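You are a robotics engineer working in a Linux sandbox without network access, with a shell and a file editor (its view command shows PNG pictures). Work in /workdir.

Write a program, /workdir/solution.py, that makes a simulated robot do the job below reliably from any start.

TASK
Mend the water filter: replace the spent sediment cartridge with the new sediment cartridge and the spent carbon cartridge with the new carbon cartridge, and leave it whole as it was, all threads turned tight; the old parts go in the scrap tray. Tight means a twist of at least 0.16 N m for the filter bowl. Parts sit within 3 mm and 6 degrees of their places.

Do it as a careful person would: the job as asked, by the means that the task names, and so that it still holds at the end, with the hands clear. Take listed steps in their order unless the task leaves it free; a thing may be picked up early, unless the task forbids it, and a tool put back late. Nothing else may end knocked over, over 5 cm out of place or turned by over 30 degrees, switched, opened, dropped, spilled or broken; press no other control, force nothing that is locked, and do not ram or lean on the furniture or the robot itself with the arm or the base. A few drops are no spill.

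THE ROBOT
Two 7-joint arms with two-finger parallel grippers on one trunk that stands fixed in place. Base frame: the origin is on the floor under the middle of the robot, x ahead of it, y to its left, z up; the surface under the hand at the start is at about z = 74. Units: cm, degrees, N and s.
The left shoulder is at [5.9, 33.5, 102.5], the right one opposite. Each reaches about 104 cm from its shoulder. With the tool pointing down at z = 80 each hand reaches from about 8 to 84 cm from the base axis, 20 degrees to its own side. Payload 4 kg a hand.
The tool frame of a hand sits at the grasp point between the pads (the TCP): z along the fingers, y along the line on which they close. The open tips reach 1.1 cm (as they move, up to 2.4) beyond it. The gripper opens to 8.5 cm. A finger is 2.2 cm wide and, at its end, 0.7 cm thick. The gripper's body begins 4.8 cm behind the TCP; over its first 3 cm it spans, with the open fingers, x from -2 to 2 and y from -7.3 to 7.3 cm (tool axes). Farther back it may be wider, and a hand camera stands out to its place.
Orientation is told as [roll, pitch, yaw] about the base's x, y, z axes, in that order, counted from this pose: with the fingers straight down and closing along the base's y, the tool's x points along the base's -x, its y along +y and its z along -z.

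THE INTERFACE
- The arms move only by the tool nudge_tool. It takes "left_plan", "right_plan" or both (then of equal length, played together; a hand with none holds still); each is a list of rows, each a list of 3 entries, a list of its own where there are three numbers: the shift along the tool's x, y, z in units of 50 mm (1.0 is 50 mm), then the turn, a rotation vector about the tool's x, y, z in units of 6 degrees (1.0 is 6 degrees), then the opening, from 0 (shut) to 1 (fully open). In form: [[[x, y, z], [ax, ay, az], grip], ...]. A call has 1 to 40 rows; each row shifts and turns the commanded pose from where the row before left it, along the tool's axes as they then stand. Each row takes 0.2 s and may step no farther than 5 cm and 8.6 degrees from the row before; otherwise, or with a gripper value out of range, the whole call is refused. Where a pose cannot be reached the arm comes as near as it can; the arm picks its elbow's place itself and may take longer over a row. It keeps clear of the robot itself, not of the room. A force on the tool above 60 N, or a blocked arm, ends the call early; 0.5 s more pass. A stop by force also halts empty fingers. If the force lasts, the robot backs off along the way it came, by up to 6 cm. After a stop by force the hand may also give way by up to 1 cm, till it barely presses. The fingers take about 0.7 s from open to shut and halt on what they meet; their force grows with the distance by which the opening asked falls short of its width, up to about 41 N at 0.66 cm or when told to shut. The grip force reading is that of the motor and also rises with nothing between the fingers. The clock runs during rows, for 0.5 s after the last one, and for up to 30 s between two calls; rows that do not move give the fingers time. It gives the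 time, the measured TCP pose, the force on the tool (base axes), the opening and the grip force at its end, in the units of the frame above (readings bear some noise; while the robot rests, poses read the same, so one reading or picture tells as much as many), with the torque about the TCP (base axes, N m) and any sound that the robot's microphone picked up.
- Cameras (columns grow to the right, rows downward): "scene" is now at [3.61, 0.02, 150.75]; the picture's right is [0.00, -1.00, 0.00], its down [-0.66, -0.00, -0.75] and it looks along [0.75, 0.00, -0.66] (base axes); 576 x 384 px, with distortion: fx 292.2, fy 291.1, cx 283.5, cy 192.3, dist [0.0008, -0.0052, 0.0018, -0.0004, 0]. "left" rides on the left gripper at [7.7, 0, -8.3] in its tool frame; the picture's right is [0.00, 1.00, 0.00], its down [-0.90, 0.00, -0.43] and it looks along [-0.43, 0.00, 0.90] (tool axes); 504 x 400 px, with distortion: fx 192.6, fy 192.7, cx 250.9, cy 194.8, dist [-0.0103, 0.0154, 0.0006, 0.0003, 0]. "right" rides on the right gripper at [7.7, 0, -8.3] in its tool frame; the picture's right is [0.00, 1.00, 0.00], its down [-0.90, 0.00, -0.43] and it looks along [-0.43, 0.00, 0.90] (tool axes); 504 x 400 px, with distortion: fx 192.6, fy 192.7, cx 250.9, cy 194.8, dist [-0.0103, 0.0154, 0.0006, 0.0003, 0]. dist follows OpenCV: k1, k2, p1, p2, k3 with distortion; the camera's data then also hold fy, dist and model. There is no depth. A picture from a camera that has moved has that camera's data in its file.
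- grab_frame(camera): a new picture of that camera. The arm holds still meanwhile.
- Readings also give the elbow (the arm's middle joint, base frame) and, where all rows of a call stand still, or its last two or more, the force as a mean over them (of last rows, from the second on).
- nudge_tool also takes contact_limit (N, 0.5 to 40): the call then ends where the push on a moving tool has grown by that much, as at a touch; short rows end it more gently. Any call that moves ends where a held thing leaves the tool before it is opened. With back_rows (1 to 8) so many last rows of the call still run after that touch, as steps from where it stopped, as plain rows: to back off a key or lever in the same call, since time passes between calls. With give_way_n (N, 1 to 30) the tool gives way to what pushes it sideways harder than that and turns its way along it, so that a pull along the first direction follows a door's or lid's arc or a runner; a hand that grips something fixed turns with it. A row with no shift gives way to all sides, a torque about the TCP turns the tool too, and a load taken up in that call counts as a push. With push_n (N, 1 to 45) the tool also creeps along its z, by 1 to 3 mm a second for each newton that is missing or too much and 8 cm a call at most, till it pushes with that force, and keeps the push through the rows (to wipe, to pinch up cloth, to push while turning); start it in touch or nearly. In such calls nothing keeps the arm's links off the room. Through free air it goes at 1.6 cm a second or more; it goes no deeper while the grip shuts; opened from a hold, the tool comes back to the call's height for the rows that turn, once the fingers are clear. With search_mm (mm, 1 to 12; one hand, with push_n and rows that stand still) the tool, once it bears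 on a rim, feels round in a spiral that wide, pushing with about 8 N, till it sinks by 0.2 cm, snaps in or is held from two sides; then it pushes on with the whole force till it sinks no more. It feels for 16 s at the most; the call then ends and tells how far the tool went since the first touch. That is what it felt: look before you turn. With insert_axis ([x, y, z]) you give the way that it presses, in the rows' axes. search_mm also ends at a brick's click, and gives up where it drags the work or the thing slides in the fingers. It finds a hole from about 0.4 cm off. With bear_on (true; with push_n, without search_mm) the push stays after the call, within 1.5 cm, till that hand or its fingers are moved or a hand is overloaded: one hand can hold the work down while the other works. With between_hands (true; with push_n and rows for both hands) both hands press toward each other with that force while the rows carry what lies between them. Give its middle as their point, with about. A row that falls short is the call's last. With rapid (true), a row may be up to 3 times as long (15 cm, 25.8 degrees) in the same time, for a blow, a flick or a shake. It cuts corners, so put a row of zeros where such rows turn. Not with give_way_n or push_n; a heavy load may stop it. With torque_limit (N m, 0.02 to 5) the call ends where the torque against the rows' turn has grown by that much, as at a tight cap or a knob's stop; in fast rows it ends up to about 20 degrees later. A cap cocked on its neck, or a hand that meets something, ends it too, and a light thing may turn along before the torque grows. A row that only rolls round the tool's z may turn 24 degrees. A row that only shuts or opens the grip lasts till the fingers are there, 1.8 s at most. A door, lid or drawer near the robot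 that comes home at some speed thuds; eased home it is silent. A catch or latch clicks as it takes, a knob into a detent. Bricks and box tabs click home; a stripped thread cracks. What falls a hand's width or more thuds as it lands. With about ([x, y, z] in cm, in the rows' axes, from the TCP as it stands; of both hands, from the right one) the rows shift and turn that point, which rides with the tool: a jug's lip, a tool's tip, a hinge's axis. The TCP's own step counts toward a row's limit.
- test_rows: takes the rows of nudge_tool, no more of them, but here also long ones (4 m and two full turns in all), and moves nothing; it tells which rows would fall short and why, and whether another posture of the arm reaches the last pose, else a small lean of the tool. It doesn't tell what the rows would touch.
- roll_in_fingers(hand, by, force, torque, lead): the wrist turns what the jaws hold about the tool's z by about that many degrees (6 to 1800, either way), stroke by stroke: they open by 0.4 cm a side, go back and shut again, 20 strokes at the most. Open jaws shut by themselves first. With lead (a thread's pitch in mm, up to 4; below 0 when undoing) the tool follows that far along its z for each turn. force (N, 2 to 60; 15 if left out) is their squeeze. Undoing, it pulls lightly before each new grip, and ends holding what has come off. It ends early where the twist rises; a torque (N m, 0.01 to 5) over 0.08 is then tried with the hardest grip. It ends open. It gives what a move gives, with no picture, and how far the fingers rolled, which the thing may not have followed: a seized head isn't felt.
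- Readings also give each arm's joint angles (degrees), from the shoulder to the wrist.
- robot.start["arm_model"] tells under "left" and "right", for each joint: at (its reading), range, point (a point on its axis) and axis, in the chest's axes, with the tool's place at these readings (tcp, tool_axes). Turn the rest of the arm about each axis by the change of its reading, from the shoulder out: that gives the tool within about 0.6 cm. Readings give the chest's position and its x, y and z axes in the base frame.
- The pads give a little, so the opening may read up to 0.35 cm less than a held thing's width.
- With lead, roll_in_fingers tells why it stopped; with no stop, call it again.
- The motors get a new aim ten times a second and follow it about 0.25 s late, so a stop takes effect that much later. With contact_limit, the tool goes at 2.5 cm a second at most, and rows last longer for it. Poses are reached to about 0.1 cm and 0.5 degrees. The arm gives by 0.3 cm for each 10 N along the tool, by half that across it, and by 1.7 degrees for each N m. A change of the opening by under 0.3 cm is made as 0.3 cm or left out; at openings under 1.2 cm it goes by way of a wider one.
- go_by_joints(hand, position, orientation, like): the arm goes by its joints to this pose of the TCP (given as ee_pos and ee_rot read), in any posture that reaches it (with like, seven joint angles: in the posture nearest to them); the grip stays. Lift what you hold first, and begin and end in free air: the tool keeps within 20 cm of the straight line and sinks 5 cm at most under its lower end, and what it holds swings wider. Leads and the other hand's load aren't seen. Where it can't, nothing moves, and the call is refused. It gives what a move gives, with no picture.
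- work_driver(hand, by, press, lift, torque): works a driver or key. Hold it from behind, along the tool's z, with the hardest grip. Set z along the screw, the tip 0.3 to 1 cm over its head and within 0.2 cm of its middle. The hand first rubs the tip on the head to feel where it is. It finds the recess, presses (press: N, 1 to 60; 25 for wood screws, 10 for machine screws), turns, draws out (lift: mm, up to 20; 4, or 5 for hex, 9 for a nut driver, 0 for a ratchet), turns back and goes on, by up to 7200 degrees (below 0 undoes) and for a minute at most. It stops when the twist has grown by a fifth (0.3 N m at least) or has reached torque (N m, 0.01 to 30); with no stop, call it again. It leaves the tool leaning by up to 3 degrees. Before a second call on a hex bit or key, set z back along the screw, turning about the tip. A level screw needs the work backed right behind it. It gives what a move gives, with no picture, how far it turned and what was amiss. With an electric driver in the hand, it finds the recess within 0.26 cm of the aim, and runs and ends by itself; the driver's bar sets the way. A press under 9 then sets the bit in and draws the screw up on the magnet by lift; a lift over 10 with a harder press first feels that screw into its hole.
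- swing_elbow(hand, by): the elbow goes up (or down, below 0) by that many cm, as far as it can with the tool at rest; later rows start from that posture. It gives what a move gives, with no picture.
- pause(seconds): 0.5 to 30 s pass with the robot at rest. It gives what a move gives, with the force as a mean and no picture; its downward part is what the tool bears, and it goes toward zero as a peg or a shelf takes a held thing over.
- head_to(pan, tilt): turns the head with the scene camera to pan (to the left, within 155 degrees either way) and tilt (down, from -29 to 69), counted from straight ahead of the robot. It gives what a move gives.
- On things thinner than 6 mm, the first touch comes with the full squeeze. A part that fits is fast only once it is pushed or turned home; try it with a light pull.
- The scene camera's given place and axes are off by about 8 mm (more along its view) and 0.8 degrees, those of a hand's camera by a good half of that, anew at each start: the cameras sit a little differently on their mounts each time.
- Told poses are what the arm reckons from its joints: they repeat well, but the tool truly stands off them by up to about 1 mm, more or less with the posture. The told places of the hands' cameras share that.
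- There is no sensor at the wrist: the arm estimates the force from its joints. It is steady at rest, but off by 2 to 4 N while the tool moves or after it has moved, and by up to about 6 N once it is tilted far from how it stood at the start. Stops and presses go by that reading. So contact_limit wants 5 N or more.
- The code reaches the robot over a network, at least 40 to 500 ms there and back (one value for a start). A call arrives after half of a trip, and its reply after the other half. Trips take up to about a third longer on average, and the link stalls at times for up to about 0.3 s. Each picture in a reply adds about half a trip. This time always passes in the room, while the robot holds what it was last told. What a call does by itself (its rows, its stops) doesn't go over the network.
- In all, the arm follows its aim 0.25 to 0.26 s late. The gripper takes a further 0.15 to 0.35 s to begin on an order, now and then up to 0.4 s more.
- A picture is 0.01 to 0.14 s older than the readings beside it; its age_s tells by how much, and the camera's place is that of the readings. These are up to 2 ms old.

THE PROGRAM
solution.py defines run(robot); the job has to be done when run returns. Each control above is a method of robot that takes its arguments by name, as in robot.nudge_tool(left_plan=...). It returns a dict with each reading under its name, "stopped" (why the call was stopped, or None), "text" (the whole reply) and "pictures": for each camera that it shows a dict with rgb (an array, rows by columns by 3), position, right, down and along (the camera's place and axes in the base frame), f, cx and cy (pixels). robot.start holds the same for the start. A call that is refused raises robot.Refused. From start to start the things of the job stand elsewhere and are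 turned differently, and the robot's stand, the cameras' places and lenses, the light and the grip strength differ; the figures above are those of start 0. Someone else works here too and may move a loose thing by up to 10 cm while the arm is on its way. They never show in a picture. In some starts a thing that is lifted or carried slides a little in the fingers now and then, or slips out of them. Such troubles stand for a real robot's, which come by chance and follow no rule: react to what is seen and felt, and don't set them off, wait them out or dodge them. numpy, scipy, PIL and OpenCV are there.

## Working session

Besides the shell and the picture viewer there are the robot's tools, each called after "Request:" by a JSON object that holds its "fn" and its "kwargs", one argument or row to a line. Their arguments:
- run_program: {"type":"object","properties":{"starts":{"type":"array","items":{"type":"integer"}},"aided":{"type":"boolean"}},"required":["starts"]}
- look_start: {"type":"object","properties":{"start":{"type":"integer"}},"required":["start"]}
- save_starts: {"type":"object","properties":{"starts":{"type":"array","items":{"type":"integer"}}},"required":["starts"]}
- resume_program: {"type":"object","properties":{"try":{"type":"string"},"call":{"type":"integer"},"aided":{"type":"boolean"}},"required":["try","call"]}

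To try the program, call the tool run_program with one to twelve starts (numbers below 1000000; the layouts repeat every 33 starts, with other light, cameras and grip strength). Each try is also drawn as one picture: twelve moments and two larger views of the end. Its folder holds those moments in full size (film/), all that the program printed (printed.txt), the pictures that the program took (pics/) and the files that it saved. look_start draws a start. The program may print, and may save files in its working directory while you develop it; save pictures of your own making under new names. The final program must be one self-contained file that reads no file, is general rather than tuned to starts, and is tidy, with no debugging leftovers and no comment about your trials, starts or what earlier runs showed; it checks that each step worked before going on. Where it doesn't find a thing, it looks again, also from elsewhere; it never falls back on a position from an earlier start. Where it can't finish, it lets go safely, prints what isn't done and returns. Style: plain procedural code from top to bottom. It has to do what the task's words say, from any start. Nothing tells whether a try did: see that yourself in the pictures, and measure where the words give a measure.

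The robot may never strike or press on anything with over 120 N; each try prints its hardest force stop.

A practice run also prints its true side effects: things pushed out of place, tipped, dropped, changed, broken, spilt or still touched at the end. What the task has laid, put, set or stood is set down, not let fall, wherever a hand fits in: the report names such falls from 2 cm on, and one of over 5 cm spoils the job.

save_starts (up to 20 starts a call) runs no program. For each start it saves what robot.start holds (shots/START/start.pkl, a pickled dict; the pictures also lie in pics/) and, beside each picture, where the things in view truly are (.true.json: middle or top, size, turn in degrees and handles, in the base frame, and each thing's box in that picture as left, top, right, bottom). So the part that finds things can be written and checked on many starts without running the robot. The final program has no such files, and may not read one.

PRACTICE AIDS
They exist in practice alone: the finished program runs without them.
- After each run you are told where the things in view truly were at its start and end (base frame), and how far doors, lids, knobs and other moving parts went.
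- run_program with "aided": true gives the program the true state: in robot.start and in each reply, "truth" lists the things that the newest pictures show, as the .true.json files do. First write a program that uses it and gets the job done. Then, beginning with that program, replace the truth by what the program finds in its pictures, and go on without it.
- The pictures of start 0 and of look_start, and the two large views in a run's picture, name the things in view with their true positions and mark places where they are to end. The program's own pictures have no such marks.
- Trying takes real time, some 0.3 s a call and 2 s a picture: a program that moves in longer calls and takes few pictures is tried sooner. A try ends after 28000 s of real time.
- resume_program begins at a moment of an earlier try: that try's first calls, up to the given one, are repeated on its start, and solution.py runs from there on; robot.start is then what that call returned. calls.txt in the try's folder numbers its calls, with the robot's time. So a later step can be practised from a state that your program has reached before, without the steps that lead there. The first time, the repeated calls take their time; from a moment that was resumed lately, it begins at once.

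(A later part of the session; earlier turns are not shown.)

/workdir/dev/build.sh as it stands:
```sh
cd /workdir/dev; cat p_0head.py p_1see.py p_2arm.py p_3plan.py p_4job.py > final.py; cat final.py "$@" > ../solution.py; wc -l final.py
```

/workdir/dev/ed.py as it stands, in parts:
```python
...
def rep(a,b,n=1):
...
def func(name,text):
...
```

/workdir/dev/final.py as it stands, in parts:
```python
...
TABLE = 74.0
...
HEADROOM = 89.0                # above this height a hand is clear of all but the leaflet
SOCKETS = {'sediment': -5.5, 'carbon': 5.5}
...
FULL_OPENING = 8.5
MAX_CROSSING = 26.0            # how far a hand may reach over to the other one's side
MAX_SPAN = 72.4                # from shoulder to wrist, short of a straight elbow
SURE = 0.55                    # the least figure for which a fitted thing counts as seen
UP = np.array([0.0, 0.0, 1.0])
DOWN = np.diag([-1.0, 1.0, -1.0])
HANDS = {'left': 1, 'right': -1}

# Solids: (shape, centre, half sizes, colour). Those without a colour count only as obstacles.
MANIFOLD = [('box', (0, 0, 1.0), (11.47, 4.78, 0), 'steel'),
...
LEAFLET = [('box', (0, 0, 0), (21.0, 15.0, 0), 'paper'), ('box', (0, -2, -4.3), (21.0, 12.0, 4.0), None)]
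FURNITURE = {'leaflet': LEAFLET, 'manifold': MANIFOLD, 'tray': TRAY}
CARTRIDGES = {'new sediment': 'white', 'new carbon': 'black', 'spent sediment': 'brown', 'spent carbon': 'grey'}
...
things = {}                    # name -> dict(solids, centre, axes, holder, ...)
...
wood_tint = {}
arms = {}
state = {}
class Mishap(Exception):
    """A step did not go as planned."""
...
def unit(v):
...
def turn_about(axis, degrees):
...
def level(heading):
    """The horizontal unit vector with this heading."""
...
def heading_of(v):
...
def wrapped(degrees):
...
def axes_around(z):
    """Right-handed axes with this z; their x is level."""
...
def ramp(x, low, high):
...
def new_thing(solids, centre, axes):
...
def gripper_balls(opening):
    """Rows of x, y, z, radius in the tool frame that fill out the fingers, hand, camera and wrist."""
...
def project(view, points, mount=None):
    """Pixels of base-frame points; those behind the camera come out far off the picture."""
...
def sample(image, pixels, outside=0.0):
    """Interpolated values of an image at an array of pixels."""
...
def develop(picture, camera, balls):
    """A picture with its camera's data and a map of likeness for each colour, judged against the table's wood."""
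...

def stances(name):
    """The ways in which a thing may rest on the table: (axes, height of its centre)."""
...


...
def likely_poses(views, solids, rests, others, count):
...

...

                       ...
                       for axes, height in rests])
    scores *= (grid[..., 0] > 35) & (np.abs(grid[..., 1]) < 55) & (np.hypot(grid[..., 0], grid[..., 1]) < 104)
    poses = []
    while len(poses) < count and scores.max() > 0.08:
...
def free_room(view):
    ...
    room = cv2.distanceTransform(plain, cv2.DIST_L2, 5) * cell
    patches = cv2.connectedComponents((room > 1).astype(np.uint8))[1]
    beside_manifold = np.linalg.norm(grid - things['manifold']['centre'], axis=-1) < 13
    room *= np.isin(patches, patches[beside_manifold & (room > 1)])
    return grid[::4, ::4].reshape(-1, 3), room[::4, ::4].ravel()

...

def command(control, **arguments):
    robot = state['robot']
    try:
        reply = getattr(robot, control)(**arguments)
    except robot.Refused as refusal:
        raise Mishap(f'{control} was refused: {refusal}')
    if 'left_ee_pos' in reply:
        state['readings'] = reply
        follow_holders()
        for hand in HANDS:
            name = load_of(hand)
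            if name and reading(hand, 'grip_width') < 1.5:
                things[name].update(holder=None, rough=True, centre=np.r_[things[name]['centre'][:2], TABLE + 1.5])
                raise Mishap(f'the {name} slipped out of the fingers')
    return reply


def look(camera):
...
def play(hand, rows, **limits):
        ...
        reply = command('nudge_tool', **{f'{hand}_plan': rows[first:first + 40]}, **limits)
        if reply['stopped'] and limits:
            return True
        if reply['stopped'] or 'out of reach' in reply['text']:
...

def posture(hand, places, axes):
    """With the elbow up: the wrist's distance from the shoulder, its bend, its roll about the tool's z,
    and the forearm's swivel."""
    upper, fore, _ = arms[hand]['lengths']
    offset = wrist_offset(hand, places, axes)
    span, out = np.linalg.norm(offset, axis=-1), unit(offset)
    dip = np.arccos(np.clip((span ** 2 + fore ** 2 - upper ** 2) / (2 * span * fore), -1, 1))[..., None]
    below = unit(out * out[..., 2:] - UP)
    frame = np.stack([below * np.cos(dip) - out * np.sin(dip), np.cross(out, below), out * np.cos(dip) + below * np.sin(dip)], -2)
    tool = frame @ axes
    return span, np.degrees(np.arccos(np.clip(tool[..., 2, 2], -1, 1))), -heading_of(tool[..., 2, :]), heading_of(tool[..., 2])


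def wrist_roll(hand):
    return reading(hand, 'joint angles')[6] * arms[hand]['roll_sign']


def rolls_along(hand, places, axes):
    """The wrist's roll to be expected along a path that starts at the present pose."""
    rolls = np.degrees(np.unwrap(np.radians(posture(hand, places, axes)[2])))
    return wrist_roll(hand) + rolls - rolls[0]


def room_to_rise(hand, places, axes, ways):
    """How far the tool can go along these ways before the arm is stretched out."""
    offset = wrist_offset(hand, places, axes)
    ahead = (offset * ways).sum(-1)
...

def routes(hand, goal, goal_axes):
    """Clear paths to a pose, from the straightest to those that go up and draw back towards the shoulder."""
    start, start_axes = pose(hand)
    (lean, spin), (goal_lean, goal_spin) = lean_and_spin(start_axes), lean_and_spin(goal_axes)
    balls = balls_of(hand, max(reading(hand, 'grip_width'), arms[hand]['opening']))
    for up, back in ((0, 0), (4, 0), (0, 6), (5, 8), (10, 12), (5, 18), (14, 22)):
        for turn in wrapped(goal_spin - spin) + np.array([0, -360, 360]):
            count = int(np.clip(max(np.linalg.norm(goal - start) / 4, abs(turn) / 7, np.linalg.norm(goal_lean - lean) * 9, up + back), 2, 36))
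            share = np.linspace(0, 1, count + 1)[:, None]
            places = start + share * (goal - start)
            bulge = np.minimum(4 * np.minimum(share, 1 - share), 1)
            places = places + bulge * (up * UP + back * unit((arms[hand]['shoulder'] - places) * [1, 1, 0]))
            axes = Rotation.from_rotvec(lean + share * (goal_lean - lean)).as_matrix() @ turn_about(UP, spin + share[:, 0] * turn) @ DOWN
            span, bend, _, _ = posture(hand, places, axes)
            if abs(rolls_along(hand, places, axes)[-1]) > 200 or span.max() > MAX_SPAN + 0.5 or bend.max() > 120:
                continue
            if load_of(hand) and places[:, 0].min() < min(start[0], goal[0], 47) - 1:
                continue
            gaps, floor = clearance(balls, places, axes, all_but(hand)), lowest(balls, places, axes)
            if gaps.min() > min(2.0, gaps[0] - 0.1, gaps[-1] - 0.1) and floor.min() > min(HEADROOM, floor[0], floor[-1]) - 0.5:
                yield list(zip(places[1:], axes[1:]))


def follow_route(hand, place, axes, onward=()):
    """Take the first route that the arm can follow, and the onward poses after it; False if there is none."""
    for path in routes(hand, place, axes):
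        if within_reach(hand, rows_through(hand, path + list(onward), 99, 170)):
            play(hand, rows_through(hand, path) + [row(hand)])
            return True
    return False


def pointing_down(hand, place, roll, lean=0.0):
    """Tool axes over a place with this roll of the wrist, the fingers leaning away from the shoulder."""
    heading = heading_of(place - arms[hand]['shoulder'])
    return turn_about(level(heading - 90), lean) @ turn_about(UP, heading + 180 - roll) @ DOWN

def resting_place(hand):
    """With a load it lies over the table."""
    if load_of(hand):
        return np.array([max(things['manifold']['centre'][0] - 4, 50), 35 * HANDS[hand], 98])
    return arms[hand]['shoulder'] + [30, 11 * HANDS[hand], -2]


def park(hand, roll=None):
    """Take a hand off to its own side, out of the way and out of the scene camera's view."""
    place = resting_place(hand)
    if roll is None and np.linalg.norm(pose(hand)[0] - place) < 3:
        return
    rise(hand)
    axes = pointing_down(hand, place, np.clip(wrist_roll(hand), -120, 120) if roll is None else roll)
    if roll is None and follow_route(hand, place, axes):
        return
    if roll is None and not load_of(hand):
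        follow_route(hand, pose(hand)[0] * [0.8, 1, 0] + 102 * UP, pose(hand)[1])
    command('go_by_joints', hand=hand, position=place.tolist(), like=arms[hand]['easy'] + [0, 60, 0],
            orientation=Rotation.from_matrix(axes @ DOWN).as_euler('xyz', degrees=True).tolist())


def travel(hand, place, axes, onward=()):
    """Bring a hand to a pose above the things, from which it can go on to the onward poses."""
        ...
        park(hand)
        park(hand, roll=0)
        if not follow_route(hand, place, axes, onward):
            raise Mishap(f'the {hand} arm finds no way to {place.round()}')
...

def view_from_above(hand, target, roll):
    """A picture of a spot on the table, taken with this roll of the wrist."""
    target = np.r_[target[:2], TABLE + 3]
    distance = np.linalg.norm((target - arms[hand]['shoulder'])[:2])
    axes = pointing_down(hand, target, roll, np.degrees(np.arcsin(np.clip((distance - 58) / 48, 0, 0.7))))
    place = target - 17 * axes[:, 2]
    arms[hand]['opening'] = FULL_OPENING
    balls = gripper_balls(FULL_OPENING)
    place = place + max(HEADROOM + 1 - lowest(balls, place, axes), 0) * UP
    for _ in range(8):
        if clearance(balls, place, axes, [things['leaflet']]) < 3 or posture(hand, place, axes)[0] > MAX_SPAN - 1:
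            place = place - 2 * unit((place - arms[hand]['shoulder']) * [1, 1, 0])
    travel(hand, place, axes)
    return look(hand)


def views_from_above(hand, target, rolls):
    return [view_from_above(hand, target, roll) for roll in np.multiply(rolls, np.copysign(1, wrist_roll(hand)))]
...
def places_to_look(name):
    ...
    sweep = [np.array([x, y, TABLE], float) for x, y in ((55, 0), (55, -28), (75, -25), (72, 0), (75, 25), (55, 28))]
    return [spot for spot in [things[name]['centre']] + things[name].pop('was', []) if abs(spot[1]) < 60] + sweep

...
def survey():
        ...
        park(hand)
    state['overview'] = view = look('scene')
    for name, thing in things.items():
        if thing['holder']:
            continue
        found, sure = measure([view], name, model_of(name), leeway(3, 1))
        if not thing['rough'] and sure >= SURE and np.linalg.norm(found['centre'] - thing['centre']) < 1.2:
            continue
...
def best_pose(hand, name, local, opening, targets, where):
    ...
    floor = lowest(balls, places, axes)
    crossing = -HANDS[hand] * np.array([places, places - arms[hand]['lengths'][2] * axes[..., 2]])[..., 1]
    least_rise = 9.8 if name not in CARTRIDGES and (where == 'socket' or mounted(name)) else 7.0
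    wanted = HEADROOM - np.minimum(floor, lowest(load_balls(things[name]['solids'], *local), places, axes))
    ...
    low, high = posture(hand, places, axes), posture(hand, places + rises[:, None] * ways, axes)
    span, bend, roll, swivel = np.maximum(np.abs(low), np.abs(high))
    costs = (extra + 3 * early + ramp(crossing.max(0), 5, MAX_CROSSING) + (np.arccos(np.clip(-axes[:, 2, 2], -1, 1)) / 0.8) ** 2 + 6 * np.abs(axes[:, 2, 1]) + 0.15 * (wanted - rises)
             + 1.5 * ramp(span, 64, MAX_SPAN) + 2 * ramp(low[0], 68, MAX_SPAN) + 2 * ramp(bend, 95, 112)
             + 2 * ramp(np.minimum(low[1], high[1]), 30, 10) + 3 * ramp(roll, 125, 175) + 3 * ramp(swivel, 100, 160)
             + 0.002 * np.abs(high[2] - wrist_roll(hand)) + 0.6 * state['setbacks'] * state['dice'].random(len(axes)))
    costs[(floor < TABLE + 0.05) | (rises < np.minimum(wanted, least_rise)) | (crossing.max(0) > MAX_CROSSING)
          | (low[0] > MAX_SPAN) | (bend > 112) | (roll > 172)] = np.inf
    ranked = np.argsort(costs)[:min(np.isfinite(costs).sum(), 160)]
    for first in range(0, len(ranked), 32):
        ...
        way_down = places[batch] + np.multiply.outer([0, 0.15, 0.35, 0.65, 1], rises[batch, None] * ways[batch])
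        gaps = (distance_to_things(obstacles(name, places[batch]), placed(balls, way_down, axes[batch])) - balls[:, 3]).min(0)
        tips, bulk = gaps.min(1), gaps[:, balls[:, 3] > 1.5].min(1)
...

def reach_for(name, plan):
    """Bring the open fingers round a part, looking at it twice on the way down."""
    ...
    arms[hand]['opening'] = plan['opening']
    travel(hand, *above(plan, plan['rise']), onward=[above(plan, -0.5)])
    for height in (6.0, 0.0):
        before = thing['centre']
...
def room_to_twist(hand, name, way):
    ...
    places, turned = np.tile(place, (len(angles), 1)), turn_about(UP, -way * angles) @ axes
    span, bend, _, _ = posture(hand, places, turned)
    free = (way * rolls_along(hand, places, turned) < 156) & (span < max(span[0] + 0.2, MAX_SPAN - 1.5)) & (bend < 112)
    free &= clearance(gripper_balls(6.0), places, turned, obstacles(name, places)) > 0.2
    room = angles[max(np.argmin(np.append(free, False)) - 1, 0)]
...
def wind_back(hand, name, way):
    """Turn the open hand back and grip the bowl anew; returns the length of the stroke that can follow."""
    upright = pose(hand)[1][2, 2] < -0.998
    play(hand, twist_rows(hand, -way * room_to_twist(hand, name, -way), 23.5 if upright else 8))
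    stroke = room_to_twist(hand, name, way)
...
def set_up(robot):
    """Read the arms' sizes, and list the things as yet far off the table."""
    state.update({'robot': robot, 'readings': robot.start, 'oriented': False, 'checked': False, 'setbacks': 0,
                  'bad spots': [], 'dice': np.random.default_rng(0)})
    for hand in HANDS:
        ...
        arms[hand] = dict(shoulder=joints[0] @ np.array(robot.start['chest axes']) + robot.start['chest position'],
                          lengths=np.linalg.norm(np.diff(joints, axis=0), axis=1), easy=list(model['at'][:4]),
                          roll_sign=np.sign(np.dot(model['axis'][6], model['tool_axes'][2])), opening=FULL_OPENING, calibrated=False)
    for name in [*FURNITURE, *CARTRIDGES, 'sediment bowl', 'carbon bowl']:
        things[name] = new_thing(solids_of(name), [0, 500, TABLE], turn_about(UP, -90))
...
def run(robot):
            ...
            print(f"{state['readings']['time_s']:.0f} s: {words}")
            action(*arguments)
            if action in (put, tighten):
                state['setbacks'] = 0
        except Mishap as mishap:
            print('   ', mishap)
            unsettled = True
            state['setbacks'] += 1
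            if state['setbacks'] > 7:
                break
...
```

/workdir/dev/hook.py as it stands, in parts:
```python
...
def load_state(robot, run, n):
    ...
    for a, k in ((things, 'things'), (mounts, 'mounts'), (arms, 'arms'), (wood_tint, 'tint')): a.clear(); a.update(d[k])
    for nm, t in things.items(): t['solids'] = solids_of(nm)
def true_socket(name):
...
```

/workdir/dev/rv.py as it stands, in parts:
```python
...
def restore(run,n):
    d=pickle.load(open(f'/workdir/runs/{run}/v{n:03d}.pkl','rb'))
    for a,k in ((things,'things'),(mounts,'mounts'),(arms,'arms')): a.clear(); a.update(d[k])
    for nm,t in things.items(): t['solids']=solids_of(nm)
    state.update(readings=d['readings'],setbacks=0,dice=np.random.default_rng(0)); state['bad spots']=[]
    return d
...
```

```bash
cd /workdir/dev && cat > tb.py <<'E'
exec(open('rv.py').read())
def find_table(view, half=(40.0, 60.0)):
    top = ('box', (0, 0, 0), (*half, 0), 'wood')
    steps = np.linspace(-0.95, 0.95, 24)
    sides = np.array([(1, 0, 0), (-1, 0, 0), (0, 1, 0), (0, -1, 0)])
    rim = np.concatenate([(side + np.outer(steps, np.cross(UP, side))) * top[2] for side in sides])
    outward = np.repeat(sides, len(steps), axis=0)
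    centres = np.stack(np.meshgrid(np.arange(55, 105, 2.0), np.arange(-30, 30, 2.0), TABLE), -1).reshape(-1, 3)
    tone = np.log(view['rgb'] + 4)
    found = []
    for turn in range(-20, 21, 2):
        axes = turn_about(UP, turn)
        inner, outer = (project(view, centres[:, None] + (rim + gap * outward) @ axes.T) for gap in (-2, 2))
        contrast = np.minimum(np.abs(sample(tone, inner) - sample(tone, outer)).max(-1), 0.3)
        scores = (contrast * sample(view['maps']['wood'] * view['free'], inner)).mean(1)
        found.append((scores.max(), new_thing([top], centres[scores.argmax()], axes)))
    sc, g = max(found, key=lambda e: e[0])
    return fit([view], g, leeway(3, 3), reaches=(8, 6, 4, 3)) + (sc,)
ims=[]
for run in sorted(glob.glob('/workdir/runs/018_*')+glob.glob('/workdir/runs/015_*')):
    run=run.split('/')[-1]
    ns=[n for n in range(1,12) if pickle.load(open(f'/workdir/runs/{run}/v{n:03d}.pkl','rb'))['cam']=='scene']
    o=run
    for n in (ns[0],ns[-1]):
        v=view(run,n); t0=time.time(); t,s,c,sc=find_table(v)
        o+=f" | {n} {t['centre'][:2]} {heading_of(t['axes'][:,0]):.1f} s{s:.2f} n{c} sc{sc:.2f}"
    print(o, 'leaf', things['leaflet']['centre'][:2]-t['centre'][:2], round(time.time()-t0,1))
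    if len(ims)<4: ims.append(draw(v,t,sc=1))
sheet(ims,2)
for h in ((39,60),(40,60),(41,60),(40,59),(40,61)): print(h, find_table(v,h)[1:])
E
python3 tb.py
```

```text
015_start16 | 1 [87.8   9.87] 0.5 s0.58 n105 sc0.22 | 9 [87.79  7.84] 0.1 s0.73 n105 sc0.22 leaf [10.21  7.38] 0.3
015_start28 | 1 [71.69 -6.36] 0.1 s0.50 n106 sc0.24 | 9 [71.58 -6.76] -0.0 s0.50 n108 sc0.25 leaf [ 9.92 -6.56] 0.3
015_start4 | 1 [76.47  1.66] -0.2 s0.46 n112 sc0.25 | 9 [76.35  3.35] -0.0 s0.47 n112 sc0.25 leaf [ 8.26 -2.31] 0.3
015_start7 | 1 [78.72  5.61] 0.4 s0.64 n106 sc0.17 | 9 [77.68  6.22] 0.5 s0.52 n109 sc0.22 leaf [11.12  3.55] 0.3
018_start18 | 1 [ 90.04 -10.94] 0.6 s0.44 n105 sc0.21 | 9 [ 87.35 -12.26] 0.8 s0.47 n106 sc0.23 leaf [11.53  1.81] 0.3
018_start23 | 1 [85.64  8.05] -0.3 s0.73 n106 sc0.23 | 9 [87.14  8.05] 1.0 s0.48 n109 sc0.24 leaf [6.98 7.11] 0.3
018_start24 | 1 [ 70.57 -11.56] -1.0 s0.64 n101 sc0.23 | 9 [ 71.78 -11.8 ] -0.6 s0.72 n107 sc0.23 leaf [10.38  1.48] 0.3
018_start26 | 1 [71.45 -8.98] 0.5 s0.50 n107 sc0.24 | 9 [72.05 -8.04] 0.5 s0.65 n100 sc0.23 leaf [ 8.46 -5.06] 0.3
018_start27 | 1 [ 72.8  -11.41] 0.2 s0.55 n107 sc0.23 | 9 [ 71.44 -11.46] 0.3 s0.50 n98 sc0.21 leaf [8.71 3.5 ] 0.3
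018_start28 | 1 [71.7  -6.38] 0.0 s0.49 n106 sc0.24 | 9 [71.64 -6.68] -0.0 s0.48 n108 sc0.25 leaf [ 9.89 -6.64] 0.3
018_start4 | 1 [76.46  1.7 ] -0.1 s0.45 n112 sc0.25 | 9 [76.37  3.44] 0.0 s0.46 n112 sc0.25 leaf [10.59 -2.79] 0.3
018_start5 | 1 [84.88 -1.91] -0.0 s0.67 n111 sc0.24 | 9 [86.19 -2.23] -0.1 s0.71 n111 sc0.23 leaf [ 7.48 -2.34] 0.3
(39, 60) (np.float64(0.7207207207207207), 111, np.float32(0.22521192))
(40, 60) (np.float64(0.7117117117117117), 111, np.float32(0.2304668))
(41, 60) (np.float64(0.7927927927927928), 111, np.float32(0.23582244))
(40, 59) (np.float64(0.33035714285714285), 112, np.float32(0.22941785))
(40, 61) (np.float64(0.3783783783783784), 111, np.float32(0.24019992))
```

View /tmp/m.png

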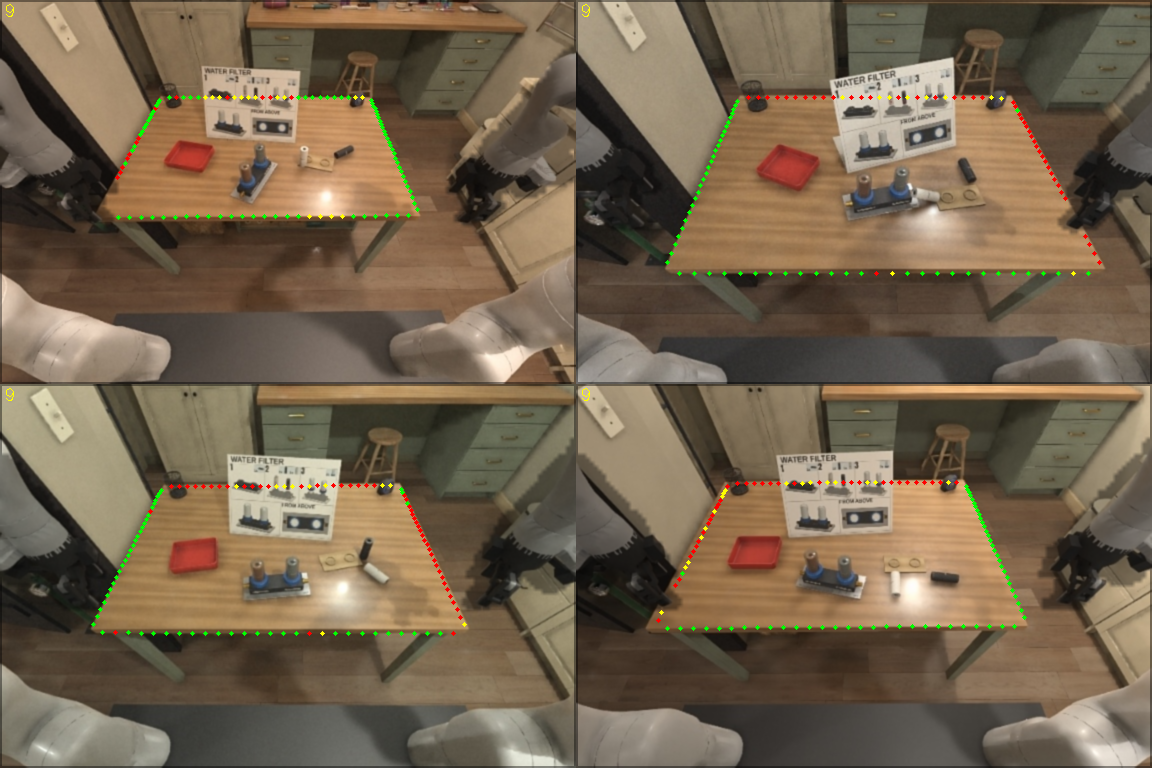

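```bash
cd /workdir/dev && cp -r . /tmp/dev_bak_018 2>/dev/null; cat > e1.py <<'E'
import sys; sys.path.insert(0,'/workdir/dev')
from ed import *
rep("""MAX_SPAN = 72.4                # from shoulder to wrist, short of a straight elbow
""","""MIN_SPAN, MAX_SPAN = 27.0, 72.4        # from shoulder to wrist, short of the elbow's ends
MIN_PITCH = 7.0                # of the upper arm; nearer to the vertical the shoulder flips over
""")
rep("""FURNITURE = {'leaflet'""","""TABLE_TOP = np.array([40.5, 60.0, 0.0])
WALL = [('box', (30, 67, 60), (53, 10, 60), None)]      # along the table's left edge, with a margin
RESTING_ARM = [('tube', (0, 0, 20), (10, 10, 22), None)]
FURNITURE = {'leaflet'""")
rep("""    scores *= (grid[..., 0] > 35) & (np.abs(grid[..., 1]) < 55) & (np.hypot(grid[..., 0], grid[..., 1]) < 104)
""","""    scores *= (from_table_edge(grid) > 0) & (np.hypot(grid[..., 0], grid[..., 1]) < 104)
""")
rep("""def stances(name):""","""def find_table(view):
    \"\"\"The pose of the table: that in which wood lies just within its edges and something else just beyond.\"\"\"
    steps = np.linspace(-0.95, 0.95, 24)
    sides = level(np.arange(0, 360, 90))
    rim = np.concatenate([(side + np.outer(steps, np.cross(UP, side))) * TABLE_TOP for side in sides])
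    outward = np.repeat(sides, len(steps), axis=0)
    centres = np.stack(np.meshgrid(np.arange(60.0, 100), np.arange(-22.0, 22), TABLE), -1).reshape(-1, 3)
    tone = np.log(view['rgb'] + 4)
    found = []
    for axes in turn_about(UP, np.arange(-9, 10, 3)):
        inner, outer = (project(view, centres[:, None] + (rim + gap * outward) @ axes.T) for gap in (-1.5, 1.5))
        contrast = np.minimum(np.abs(sample(tone, inner) - sample(tone, outer)).max(-1), 0.3)
        scores = (contrast * sample(view['maps']['wood'] * view['free'], inner)).mean(1)
        found.append((scores.max(), dict(centre=centres[scores.argmax()], axes=axes)))
    return max(found, key=lambda entry: entry[0])[1]


def from_table_edge(points):
    table = things['table']
    return (TABLE_TOP - np.abs((points - table['centre']) @ table['axes']))[..., :2].min(-1)


def stances(name):""")
rep("""    patches = cv2.connectedComponents((room > 1).astype(np.uint8))[1]
    beside_manifold = np.linalg.norm(grid - things['manifold']['centre'], axis=-1) < 13
    room *= np.isin(patches, patches[beside_manifold & (room > 1)])
    return grid[::4, ::4].reshape(-1, 3), room[::4, ::4].ravel()""","""    return grid[::4, ::4].reshape(-1, 3), np.minimum(room, from_table_edge(grid) - 2)[::4, ::4].ravel()""")
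func('command','''
def command(control, **arguments):
    robot = state['robot']
    try:
        reply = getattr(robot, control)(**arguments)
    except robot.Refused as refusal:
        raise Mishap(f'{control} was refused: {refusal}')
    if 'left_ee_pos' in reply:
        state['readings'] = reply
        follow_holders()
        for hand in HANDS:
            name = load_of(hand)
            if name and (reading(hand, 'grip_width') < 1.5 or 'left the tool' in (reply['stopped'] or '')):
                things[name].update(holder=None, rough=True, centre=np.r_[things[name]['centre'][:2], TABLE + 1.5])
                raise Mishap(f'the {name} slipped out of the fingers')
    return reply
''')
rep("""        if reply['stopped'] and limits:
""","""        if reply['stopped'] and limits and 'blocked' not in reply['stopped']:
""")
func('posture','''
def posture(hand, places, axes):
    """With the elbow up: the wrist's distance from the shoulder, its bend, its roll about the tool's z,
    the forearm's swivel, and the upper arm's pitch from the vertical."""
    upper, fore, _ = arms[hand]['lengths']
    offset = wrist_offset(hand, places, axes)
    span, out = np.linalg.norm(offset, axis=-1), unit(offset)
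    dip, lift = (np.arccos(np.clip((span ** 2 + a ** 2 - b ** 2) / (2 * span * a), -1, 1)) for a, b in ((fore, upper), (upper, fore)))
    cos, sin = np.cos(dip)[..., None], np.sin(dip)[..., None]
    below = unit(out * out[..., 2:] - UP)
    tool = np.stack([below * cos - out * sin, np.cross(out, below), out * cos + below * sin], -2) @ axes
    return (span, np.degrees(np.arccos(np.clip(tool[..., 2, 2], -1, 1))), -heading_of(tool[..., 2, :]), heading_of(tool[..., 2]),
            np.degrees(np.arccos(out[..., 2]) - lift))


def raise_elbow(hand):
    """Left to itself the elbow drifts sideways, towards the room or the end of a joint."""
    top = arms[hand]['shoulder'][2] + arms[hand]['lengths'][0] * np.cos(np.radians(posture(hand, *pose(hand))[4]))
    for _ in range(3):
        before = reading(hand, 'elbow')[2]
        if before > top - 1.0:
            return
        command('swing_elbow', hand=hand, by=30)
        if reading(hand, 'elbow')[2] < before + 0.2:
            return
''')
rep("""    return reading(hand, 'joint angles')[6] * arms[hand]['roll_sign']""","""    return reading(hand, 'joint angles')[6] * arms[hand]['signs'][1]""")
func('routes','''
def routes(hand, goal, goal_axes):
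    """Clear paths to a pose, from the straightest to those that go up, back towards the shoulder, or inwards."""
    start, start_axes = pose(hand)
    (lean, spin), (goal_lean, goal_spin) = lean_and_spin(start_axes), lean_and_spin(goal_axes)
    balls = balls_of(hand, max(reading(hand, 'grip_width'), arms[hand]['opening']))
    for up, back, inwards in ((0, 0, 0), (4, 0, 0), (0, 6, 0), (0, -6, 0), (2, 0, 9), (5, 8, 0), (10, 12, 0), (5, -8, 12), (5, 18, 0), (14, 22, 0)):
        for turn in wrapped(goal_spin - spin) + np.array([0, -360, 360]):
            count = int(np.clip(max(np.linalg.norm(goal - start) / 4, abs(turn) / 7, np.linalg.norm(goal_lean - lean) * 9,
                                    up + abs(back) + inwards), 2, 36))
            share = np.linspace(0, 1, count + 1)[:, None]
            places = start + share * (goal - start)
            detour = back * unit((arms[hand]['shoulder'] - places) * [1, 1, 0]) + [0, -inwards * HANDS[hand], up]
            places = places + np.minimum(4 * np.minimum(share, 1 - share), 1) * detour
            axes = Rotation.from_rotvec(lean + share * (goal_lean - lean)).as_matrix() @ turn_about(UP, spin + share[:, 0] * turn) @ DOWN
            span, bend, _, _, pitch = posture(hand, places, axes)
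            if abs(rolls_along(hand, places, axes)[-1]) > 200 or span.max() > MAX_SPAN + 0.5 or bend.max() > 120:
                continue
            margins = ((clearance(balls, places, axes, all_but(hand) + [other_arm(hand)]), 2.0, 0.1),
                       (lowest(balls, places, axes), HEADROOM - 0.5, 0.5), (span, MIN_SPAN, 0.5), (pitch, MIN_PITCH, 1.0),
                       (from_table_edge(places), 12.0 if load_of(hand) else -np.inf, 1.0))
            if all(values.min() > min(wanted, values[0] - slack, values[-1] - slack) for values, wanted, slack in margins):
                yield list(zip(places[1:], axes[1:]))
''')
func('follow_route','''
def follow_route(hand, place, axes, onward=()):
    """Take the first route that the arm can follow, and the onward poses after it; False if there is none."""
    raise_elbow(hand)
    for path in routes(hand, place, axes):
        if within_reach(hand, rows_through(hand, path + list(onward), 99, 170)):
            for leg in np.array_split(np.arange(len(path)), len(path) // 18 + 1):
                play(hand, rows_through(hand, [path[k] for k in leg], 2.5 if load_of(hand) else 4.5) + [row(hand)])
                raise_elbow(hand)
            return True
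    return False
''')
func('resting_place','''
def resting_place(hand):
    """It lies clear of the wall, and with a load over the table."""
    x, y, _ = things['table']['centre']
    outwards = TABLE_TOP[1] + y * HANDS[hand]
    if load_of(hand):
        return np.array([max(x - 24, 50), min(35, outwards - 18) * HANDS[hand], 98])
    return np.array([42, min(44, outwards - 14) if hand == 'left' else -44, 95])


def other_arm(hand):
    return new_thing(RESTING_ARM, resting_place('left' if hand == 'right' else 'right'), np.eye(3))


def unwind(hand, place, roll):
    """Go by the joints to the plainest posture over a place: elbow up, fingers down, with this roll of the wrist."""
    axes = pointing_down(hand, place, roll)
    _, bend, _, _, pitch = posture(hand, place, axes)
    swing_sign, roll_sign = arms[hand]['signs']
    joints = [swing_sign * heading_of(place - arms[hand]['shoulder']), pitch, 0, 180 - pitch - bend, 0, bend, roll_sign * roll]
    command('go_by_joints', hand=hand, position=place.tolist(), like=[float(angle) for angle in joints],
            orientation=Rotation.from_matrix(axes @ DOWN).as_euler('xyz', degrees=True).tolist())
''')
func('park','''
def park(hand):
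    """Take a hand off to its own side, out of the way and out of the scene camera's view."""
    place = resting_place(hand)
    if np.linalg.norm(pose(hand)[0] - place) < 3:
        return
    rise(hand)
    roll = np.clip(wrist_roll(hand), -120, 120)
    if not any(follow_route(hand, place, pointing_down(hand, place, roll + more)) for more in (0, 45, -45)):
        if not load_of(hand):
            follow_route(hand, pose(hand)[0] * [0.85, 0.85, 0] + 102 * UP, pose(hand)[1])
        unwind(hand, place, roll)
''')
rep("""        park(hand, roll=0)
""","""        unwind(hand, resting_place(hand), 0)
""")
func('view_from_above','''
def view_from_above(hand, target, roll):
    """A picture of a spot on the table, taken with this roll of the wrist."""
    target = np.r_[target[:2], TABLE + 3]
    distance = np.linalg.norm((target - arms[hand]['shoulder'])[:2])
    lean = np.degrees(np.arcsin(np.clip((distance - np.clip(distance, 40, 58)) / 48, -0.4, 0.7)))
    axes = pointing_down(hand, target, roll, lean)
    place = target - 17 * axes[:, 2]
    arms[hand]['opening'] = FULL_OPENING
    balls = gripper_balls(FULL_OPENING)
    place = place + max(HEADROOM + 1 - lowest(balls, place, axes), 0) * UP
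    for _ in range(12):
        if clearance(balls, place, axes, [things['leaflet'], things['table']]) < 3 or posture(hand, place, axes)[0] > MAX_SPAN - 1:
            place = place + 2 * unit([42, 18 * HANDS[hand], 0] - place * [1, 1, 0])
    travel(hand, place, axes)
    return look(hand)
''')
rep("""if abs(spot[1]) < 60] + sweep""","""if from_table_edge(spot) > -5] + sweep""")
rep("""    state['overview'] = view = look('scene')
    for name, thing in things.items():
        if thing['holder']:
            continue
""","""    state['overview'] = view = look('scene')
    believe('table', find_table(view))
    for name, thing in things.items():
        if thing['holder'] or name == 'table':
            continue
""")
func('obstacles','''
def obstacles(hand, name, places):
    """What a hand that handles a part near these places has to keep clear of."""
    return [thing for other, thing in things.items()
            if other != name and (other == 'table' or np.linalg.norm(thing['centre'] - places, axis=-1).min() < 45)
            and not (mounted(other) and kind_of(other) == kind_of(name))
            and not (other in CARTRIDGES and in_tray(other))] + [other_arm(hand)]


def hallmark(places, axes):
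    """A point behind the hand's camera, by which tool poses can be told apart."""
    return places + axes @ [8, 0, -15]
''')
rep("obstacles(name, places[batch])","obstacles(hand, name, places[batch])")
rep("obstacles(name, places))","obstacles(hand, name, places))")
rep("""    span, bend, _, _ = posture(hand, places, turned)
    free = (way * rolls_along(hand, places, turned) < 156) & (span < max(span[0] + 0.2, MAX_SPAN - 1.5)) & (bend < 112)
""","""    span, bend, _, _, pitch = posture(hand, places, turned)
    free = (way * rolls_along(hand, places, turned) < 156) & (span < max(span[0] + 0.2, MAX_SPAN - 1.5)) & (bend < 112) & (pitch > MIN_PITCH)
""")
rep("""    span, bend, roll, swivel = np.maximum(np.abs(low), np.abs(high))
    costs = (extra + 3 * early + ramp(crossing.max(0), 5, MAX_CROSSING) + (np.arccos(np.clip(-axes[:, 2, 2], -1, 1)) / 0.8) ** 2 + 6 * np.abs(axes[:, 2, 1]) + 0.15 * (wanted - rises)
             + 1.5 * ramp(span, 64, MAX_SPAN) + 2 * ramp(low[0], 68, MAX_SPAN) + 2 * ramp(bend, 95, 112)
             + 2 * ramp(np.minimum(low[1], high[1]), 30, 10) + 3 * ramp(roll, 125, 175) + 3 * ramp(swivel, 100, 160)
             + 0.002 * np.abs(high[2] - wrist_roll(hand)) + 0.6 * state['setbacks'] * state['dice'].random(len(axes)))
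    costs[(floor < TABLE + 0.05) | (rises < np.minimum(wanted, least_rise)) | (crossing.max(0) > MAX_CROSSING)
          | (low[0] > MAX_SPAN) | (bend > 112) | (roll > 172)] = np.inf
""","""    span, bend, roll, swivel, _ = np.maximum(np.abs(low), np.abs(high))
    least_span, least_bend, _, _, pitch = np.minimum(low, high)
    to_wall = clearance(balls[balls[:, 3] > 2], places, axes, [things['table']])
    costs = (extra + 3 * early + 0.15 * (wanted - rises) + ramp(crossing, 5, MAX_CROSSING) + 2 * ramp(to_wall, 6, 0)
             + (np.arccos(np.clip(-axes[:, 2, 2], -1, 1)) / 0.8) ** 2 + 6 * np.abs(axes[:, 2, 1])
             + 1.5 * ramp(span, 64, MAX_SPAN) + 2 * ramp(low[0], 68, MAX_SPAN) + 2 * ramp(least_span, 36, MIN_SPAN)
             + 2 * ramp(bend, 95, 112) + 2 * ramp(least_bend, 30, 10) + 3 * ramp(roll, 125, 175) + 3 * ramp(swivel, 100, 160)
             + 2 * ramp(pitch, 16, MIN_PITCH) + 0.002 * np.abs(high[2] - wrist_roll(hand))
             + sum(2 * ramp(np.linalg.norm(hallmark(places, axes) - mark, axis=1), 12, 4) for mark in state['failed poses']))
    costs[(floor < TABLE + 0.05) | (rises < np.minimum(wanted, least_rise)) | (crossing > MAX_CROSSING) | (to_wall < 0.5)
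          | (low[0] > MAX_SPAN) | (least_span < MIN_SPAN) | (pitch < MIN_PITCH) | (bend > 112) | (roll > 170) | (swivel > 165)] = np.inf
""")
rep("""    crossing = -HANDS[hand] * np.array([places, places - arms[hand]['lengths'][2] * axes[..., 2]])[..., 1]
""","""    crossing = np.max(-HANDS[hand] * np.array([places, places - arms[hand]['lengths'][2] * axes[..., 2]])[..., 1], axis=0)
""")
rep("""def reach_for(name, plan):""","""def go_over(plan):
    state['pose tried'] = [hallmark(plan['place'], plan['axes'])]
    travel(plan['hand'], *above(plan, plan['rise']), onward=[above(plan, -0.5)])


def reach_for(name, plan):""")
rep("""    travel(hand, *above(plan, plan['rise']), onward=[above(plan, -0.5)])
    for height""","""    go_over(plan)
    for height""")
rep("""        travel(hand, *above(plan, plan['rise']), onward=[above(plan, -0.5)])
        view""","""        go_over(plan)
        view""")
rep("""    upright = pose(hand)[1][2, 2] < -0.998
""","""    raise_elbow(hand)
    upright = pose(hand)[1][2, 2] < -0.998
""")
rep("""                  'bad spots': [], 'dice': np.random.default_rng(0)})""","""                  'bad spots': [], 'failed poses': []})""")
rep("""np.linalg.norm(np.diff(joints, axis=0), axis=1), easy=list(model['at'][:4]),
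                          roll_sign=np.sign(np.dot(model['axis'][6], model['tool_axes'][2])), opening=FULL_OPENING, calibrated=False)
""","""np.linalg.norm(np.diff(joints, axis=0), axis=1), opening=FULL_OPENING, calibrated=False,
                          signs=np.sign([model['axis'][0][2], np.dot(model['axis'][6], model['tool_axes'][2])]))
    things['table'] = new_thing(WALL, [70, -14, TABLE], np.eye(3))
""")
rep('''"""Read the arms' sizes, and list the things as yet far off the table."""''','''"""Read the arms' sizes. Until they are seen, the wall is taken to be close by and the things far off."""''')
rep("""            action(*arguments)
            if action in (put, tighten):
                state['setbacks'] = 0
""","""            action(*arguments)
            state.pop('pose tried', None)
            if action in (put, tighten):
                state.update({'setbacks': 0, 'failed poses': []})
""")
rep("""            state['setbacks'] += 1
""","""            state['failed poses'] += state.pop('pose tried', [])
            state['setbacks'] += 1
""")
E
python3 e1.py && sed -i "s/'bad spots': \[\], 'dice': np.random.default_rng(0)/'bad spots': [], 'failed poses': []/; s/for nm, t in things.items(): t\['solids'\] = solids_of(nm)/for nm, t in things.items(): t['solids'] = WALL if nm == 'table' else solids_of(nm)/" hook.py && sed -i "s/for nm,t in things.items(): t\['solids'\]=solids_of(nm)/for nm,t in things.items(): t['solids']=WALL if nm=='table' else solids_of(nm)/; s/state\['bad spots'\]=\[\]/state['bad spots']=[]; state['failed poses']=[]/" rv.py && sh build.sh hook.py && cat tv.py | head -30; grep -n 'lift' final.py | head -20
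```

```text
1523 final.py
exec(open('/workdir/dev/final.py').read())
import pickle,glob,time,re
np.set_printoptions(precision=2,suppress=True,linewidth=170)
def load(f,opening=8.5):
    d=pickle.load(open(f,'rb')); p=d['pic']; n=f.split('/')[-1]
    cam='scene' if p['rgb'].shape[1]==576 else d.get('cam') or ('left' if n[0]=='l' or n=='s1.pkl' else 'right')
    if cam=='scene': balls=np.array([[0,0,-100,1.]])
    else:
        A=np.array([p['right'],p['down'],p['along']]); C=np.array([[0,1,0],[-.9027,0,-.4303],[-.4303,0,.9027]])
        R=A.T@C; t=p['position']-R@[7.7,0,-8.3]; b=gripper_balls(opening); balls=np.c_[b[:,:3]@R.T+t,b[:,3]]
    v=develop(p,cam,balls); v['truth']=d['truth']; v['name']=f
    return v
def draw(v,ths,sc=2):
    im=cv2.resize((v['rgb']*(0.6+0.4*v['free'][...,None]))[...,::-1].astype(np.uint8),None,fx=sc,fy=sc,interpolation=cv2.INTER_CUBIC)
    for th in ths:
        m=match_edges(v,th,[o for o in ths if o is not th],2.5)
        if not m: continue
        px=project(v,m[0]@th['axes'].T+th['centre'])
        for a,e,w in zip(px,m[2],m[3]):
            ok=np.linalg.norm(a-e)<1.3 and w>0.15
            cv2.circle(im,tuple(np.round((a+.5)*sc-.5).astype(int)),1,(0,255,0) if ok else (0,0,255),-1)
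    return im
FLAT=np.array([[0,0,0.3,0,0,0],[0,0,0,3,0,0],[0,0,0,0,3,0]],float)
def lift(solids,dx,dz): return [(s,tuple(np.array(c)+[dx,0,dz]),h,None if k=='glass' else k) for s,c,h,k in solids]
def true(v,name): 
    l=[t for t in v['truth'] if t['name']==name]; return l[0] if l else None
def true_manifold(v):
    t=true(v,'filter manifold'); return new_thing(MANIFOLD+lift(BOWL,-5.5,4.6)+lift(BOWL,5.5,4.6),[*t['centre'][:2],74],turn_about(UP,t['yaw']))

def taxis(t): return turn_about(UP,t['yaw'])@turn_about([1,0,0],t['tilt'])@UP
669:    dip, lift = (np.arccos(np.clip((span ** 2 + a ** 2 - b ** 2) / (2 * span * a), -1, 1)) for a, b in ((fore, upper), (upper, fore)))
674:            np.degrees(np.arccos(out[..., 2]) - lift))
1148:def lift(name, hand):
1174:    if not lift(name, plan['hand']):
1333:    """Undo a bowl and lift it off."""
1344:            if lift(name, hand):
```

```bash
cd /workdir/dev && python3 - <<'E'
import sys; sys.path.insert(0,'/workdir/dev')
from ed import *
rep("dip, lift = (np.arccos","dip, climb = (np.arccos"); rep("np.arccos(out[..., 2]) - lift))","np.arccos(out[..., 2]) - climb))")
E
sh build.sh hook.py; cat > t7.py <<'E'
exec(open('/workdir/dev/final.py').read())
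import json,sys,pickle,glob,time
from multiprocessing import Pool
np.set_printoptions(precision=1,suppress=True,linewidth=170)
def taxis(t): return turn_about(UP,t['yaw'])@turn_about([1,0,0],t['tilt'])@UP
class R: pass
def free_room(view):
    g=np.stack(np.meshgrid(np.arange(28,90,2.),np.arange(-55,55,2.),TABLE,indexing='ij'),-1).reshape(-1,3)
    return g,np.minimum(from_table_edge(g)-2,np.linalg.norm(g[:,:2]-state['board'],axis=1)-7)
def d(p):
    if not p: return 'NONE'
    l=np.degrees(np.arccos(min(1,-p['axes'][2,2]))); sl=np.degrees(np.arctan2(-p['local'][1][0,2],-p['local'][1][2,2]))
    return f"{p['hand'][0]}{p['cost']:.0f} s{sl:.0f} l{l:.0f}"
def setup(i):
    r=R(); r.start=pickle.load(open(f'../shots/{i}/start.pkl','rb')); things.clear(); wood_tint.clear(); set_up(r); state['overview']=None
    balls=[(gripper_balls(8.5),h) for h in HANDS]
    v=develop(r.start['pictures']['scene'],'scene',np.vstack([np.column_stack([placed(b,*pose(h)),b[:,3]]) for b,h in balls]))
    believe('table',find_table(v))
    T={}
    for f in glob.glob(f'../shots/{i}/pics/*.true.json'):
        t=json.load(open(f)); T.update({x['name']:x for x in (t if isinstance(t,list) else t['things'])})
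    m=T['filter manifold']; believe('manifold',dict(centre=np.r_[m['centre'][:2],74.],axes=turn_about(UP,m['yaw'])))
    c=things['table']['centre']
    t=T['scrap']; believe('tray',dict(centre=np.r_[t['top'][:2],74.],axes=turn_about(UP,t.get('yaw',0))))
    state['board']=np.array(T['cartridge board']['centre'][:2]) if 'cartridge board' in T else c[:2]+[-14,-24]
    l=T.get('water filter leaflet',dict(centre=c+[11,0,0],yaw=-90))
    believe('leaflet',dict(centre=np.r_[l['centre'][:2],87.2]-2*level(l['yaw']+90),axes=turn_about(UP,l['yaw'])@turn_about([1,0,0],60)))
    for k in SOCKETS:
        t=T.get(f'new {k} cartridge')
        if t: believe('new '+k,dict(centre=np.array(t['centre']),axes=axes_around(taxis(t))))
def drop(p,n,w):
    q=best_pose(p['hand'],n,p['local'],width_of(n)+1.1,goals(n,w),w)
    if q and w!='socket': things[n]['holder']=None; believe(n,dict(centre=q['place']+q['axes']@q['local'][0],axes=q['axes']@q['local'][1]))
    return q
def one(i):
    setup(i); out=f"{i} {things['table']['centre'][:2]}"
    for k in SOCKETS:
        b=k+' bowl'; p=plan_turning(b); out+=f' ## {d(p)}'
        q=drop(p,b,'table')
        for n,w in (('spent '+k,'tray'),('new '+k,'socket'),(b,'socket')):
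            if abs(things[n]['centre'][1])>99: mount(n); continue
            for tries in range(3):
                p=plan_carry(n,w)
                if p: break
                p=plan_carry(n,'table'); out+=' RELAY '+d(p)
                if not p: break
                drop(p,n,'table')
            if p:
                q=drop(p,n,w)
                if n!=b or p['cost']+q['cost']>3: out+=f" | {d(p)}>{q['cost']:.0f}"
            if w=='socket': mount(n)
    return out
if __name__=='__main__':
    with Pool(4) as P:
        for o in P.map(one,list(map(int,sys.argv[1:])) or range(33)): print(o)
E
time python3 t7.py
```

```text
1523 final.py
0 [86.  9.] ## l0 s-0 l0 | l1 s45 l45>5 | r4 s45 l45>1 ## l1 s-0 l0 | l1 s45 l45>10 | r2 s45 l45>1
1 [79. -1.] ## l1 s-0 l0 | l1 s45 l45>3 | r8 s55 l38>2 ## r0 s-0 l0 | l1 s45 l45>7 | r0 s-0 l0>0
2 [78.  4.] ## l1 s-0 l0 | l1 s45 l45>4 | r1 s35 l35>1 ## r1 s-0 l0 | l2 s55 l55>6 | r0 s20 l20>0
3 [81. -6.] ## l1 s-0 l0 | l1 s45 l45>4 | r0 s20 l20>0 ## r0 s-0 l0 | l2 s55 l55>3 | r4 s55 l35>2
4 [77.  1.] ## l0 s-0 l0 | l1 s45 l45>4 | r2 s55 l36>2 ## r0 s-0 l0 | l2 s55 l55>4 | r0 s20 l20>0
5 [86. -2.] ## l1 s-0 l0 | l1 s45 l45>4 | r6 s55 l38>2 ## r1 s-0 l0 | l2 s55 l55>4 | l3 s55 l36>2
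6 [78. -7.] ## l1 s-0 l0 | l1 s45 l45>4 | r0 s20 l20>0 ## r0 s-0 l0 | l2 s55 l55>4 | r0 s20 l20>0
7 [79.  5.] ## l0 s-0 l0 | l1 s45 l45>3 | l3 s45 l45>1 ## l0 s-0 l0 | l1 s45 l45>7 | r2 s45 l45>1
8 [84. -2.] ## l1 s-0 l0 | l1 s45 l45>5 | l3 s35 l55>1 ## r2 s-0 l0 | l2 s55 l55>5 | r0 s20 l20>0
9 [77.  7.] ## l0 s-0 l0 | l2 s55 l55>3 | l3 s35 l55>1 ## l0 s-0 l0 | l2 s55 l55>4 | r2 s45 l45>1
10 [ 78. -12.] ## r0 s-0 l0 | r1 s45 l45>4 | r8 s55 l38>2 ## r0 s-0 l0 | r1 s45 l45>7 | r4 s55 l36>2
11 [79. -3.] ## l0 s-0 l0 | l1 s45 l45>4 | r1 s45 l45>1 ## r0 s-0 l0 | l2 s55 l55>4 | r3 s35 l55>1
12 [78.  0.] ## l0 s-0 l0 | l1 s45 l45>3 | r0 s20 l20>0 ## r2 s-0 l0 | l3 s55 l55>3 | l5 s35 l55>1
13 [78. -1.] ## l0 s-0 l0 | l1 s45 l45>4 | r3 s35 l55>1 ## r0 s-0 l0 | l2 s55 l55>3 | r0 s-0 l0>0
14 [82. -3.] ## l0 s-0 l0 | l1 s45 l45>5 | r0 s20 l20>0 ## r1 s-0 l0 | l2 s55 l55>5 | r0 s20 l20>0
15 [73.  0.] ## l0 s-0 l0 | l1 s45 l45>4 | r1 s55 l35>2 ## l0 s-0 l0 | l1 s45 l45>7 | r0 s-0 l0>0
16 [87. 10.] ## l0 s-0 l0 | l1 s45 l45>4 | r1 s35 l35>1 ## l0 s-20 l20 | l3 s55 l55>4 | r2 s35 l55>1
17 [85. -5.] ## l1 s-0 l0 | l2 s55 l55>3 | r1 s45 l45>1 ## r1 s-0 l0 | l2 s55 l55>3 | r3 s55 l35>2
18 [ 93. -12.] ## r0 s-20 l20 | r1 s45 l45>5 | r0 s20 l20>1 ## r0 s-0 l0 | l2 s55 l55>4 | r2 s55 l35>2
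19 [74. -1.] ## l0 s-0 l0 | l1 s45 l45>4 | r0 s20 l20>0 ## r0 s-0 l0 | l1 s45 l45>7 | r0 s-0 l0>0
20 [72.  4.] ## l0 s-0 l0 | l1 s45 l45>4 | r0 s20 l20>1 ## r0 s-0 l0 | l2 s55 l55>5 | r0 s-0 l0>0
21 [81. -2.] ## l0 s-0 l0 | l1 s45 l45>4 | r0 s20 l20>1 ## r0 s-0 l0 | l2 s55 l55>4 | r9 s55 l36>2
22 [83. -6.] ## l0 s-0 l0 | l1 s45 l45>4 | r1 s45 l45>1 ## r1 s-0 l0 | l2 s55 l55>4 | r7 s55 l38>2
23 [87.  7.] ## l0 s-0 l0 | l1 s45 l45>6 | r1 s35 l35>2 ## l0 s-20 l20 | l1 s45 l45>11 | r1 s45 l45>2
24 [ 72. -11.] ## r0 s-0 l0 | r1 s45 l45>3 | r5 s55 l36>2 ## r0 s-0 l0 | l2 s55 l55>3 | r6 s55 l36>2
25 [81. -7.] ## r2 s-0 l0 | l1 s45 l45>3 | r0 s20 l20>0 ## r1 s-0 l0 | l1 s45 l45>6 | r2 s45 l45>1
26 [73. -8.] ## r1 s-0 l0 | r1 s45 l45>5 | r0 s-0 l0>1 ## r0 s-0 l0 | l2 s55 l55>4 | r6 s55 l36>2
27 [ 74. -12.] ## r0 s-0 l0 | r1 s45 l45>4 RELAY r2 s90 l0 | r10 s55 l36>2 ## r0 s-0 l0 | l2 s55 l55>4 | r0 s-0 l0>0
28 [73. -7.] ## r0 s-0 l0 | l1 s45 l45>4 | l7 s55 l26>2 ## r0 s-0 l0 | l1 s45 l45>6 | r3 s55 l36>2
29 [72.  0.] ## l0 s-0 l0 | l1 s45 l45>4 | r0 s-0 l0>0 ## r0 s-0 l0 | l2 s55 l55>5 | r5 s55 l36>2
30 [77.  3.] ## l0 s-0 l0 | l1 s45 l45>4 | r0 s20 l20>1 ## r0 s-0 l0 | l2 s55 l55>4 | r2 s45 l45>1
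31 [78.  3.] ## l0 s-0 l0 | l2 s55 l55>2 | r0 s20 l20>1 ## r0 s-0 l0 | l2 s55 l55>4 | r0 s-0 l0>0
32 [88. -7.] ## l1 s-0 l0 | l2 s55 l55>4 | r3 s55 l35>2 ## r0 s-20 l20 | l2 s55 l55>4 | r2 s55 l36>2
real	2m49.019s
user	5m25.620s
sys	0m0.802s
```

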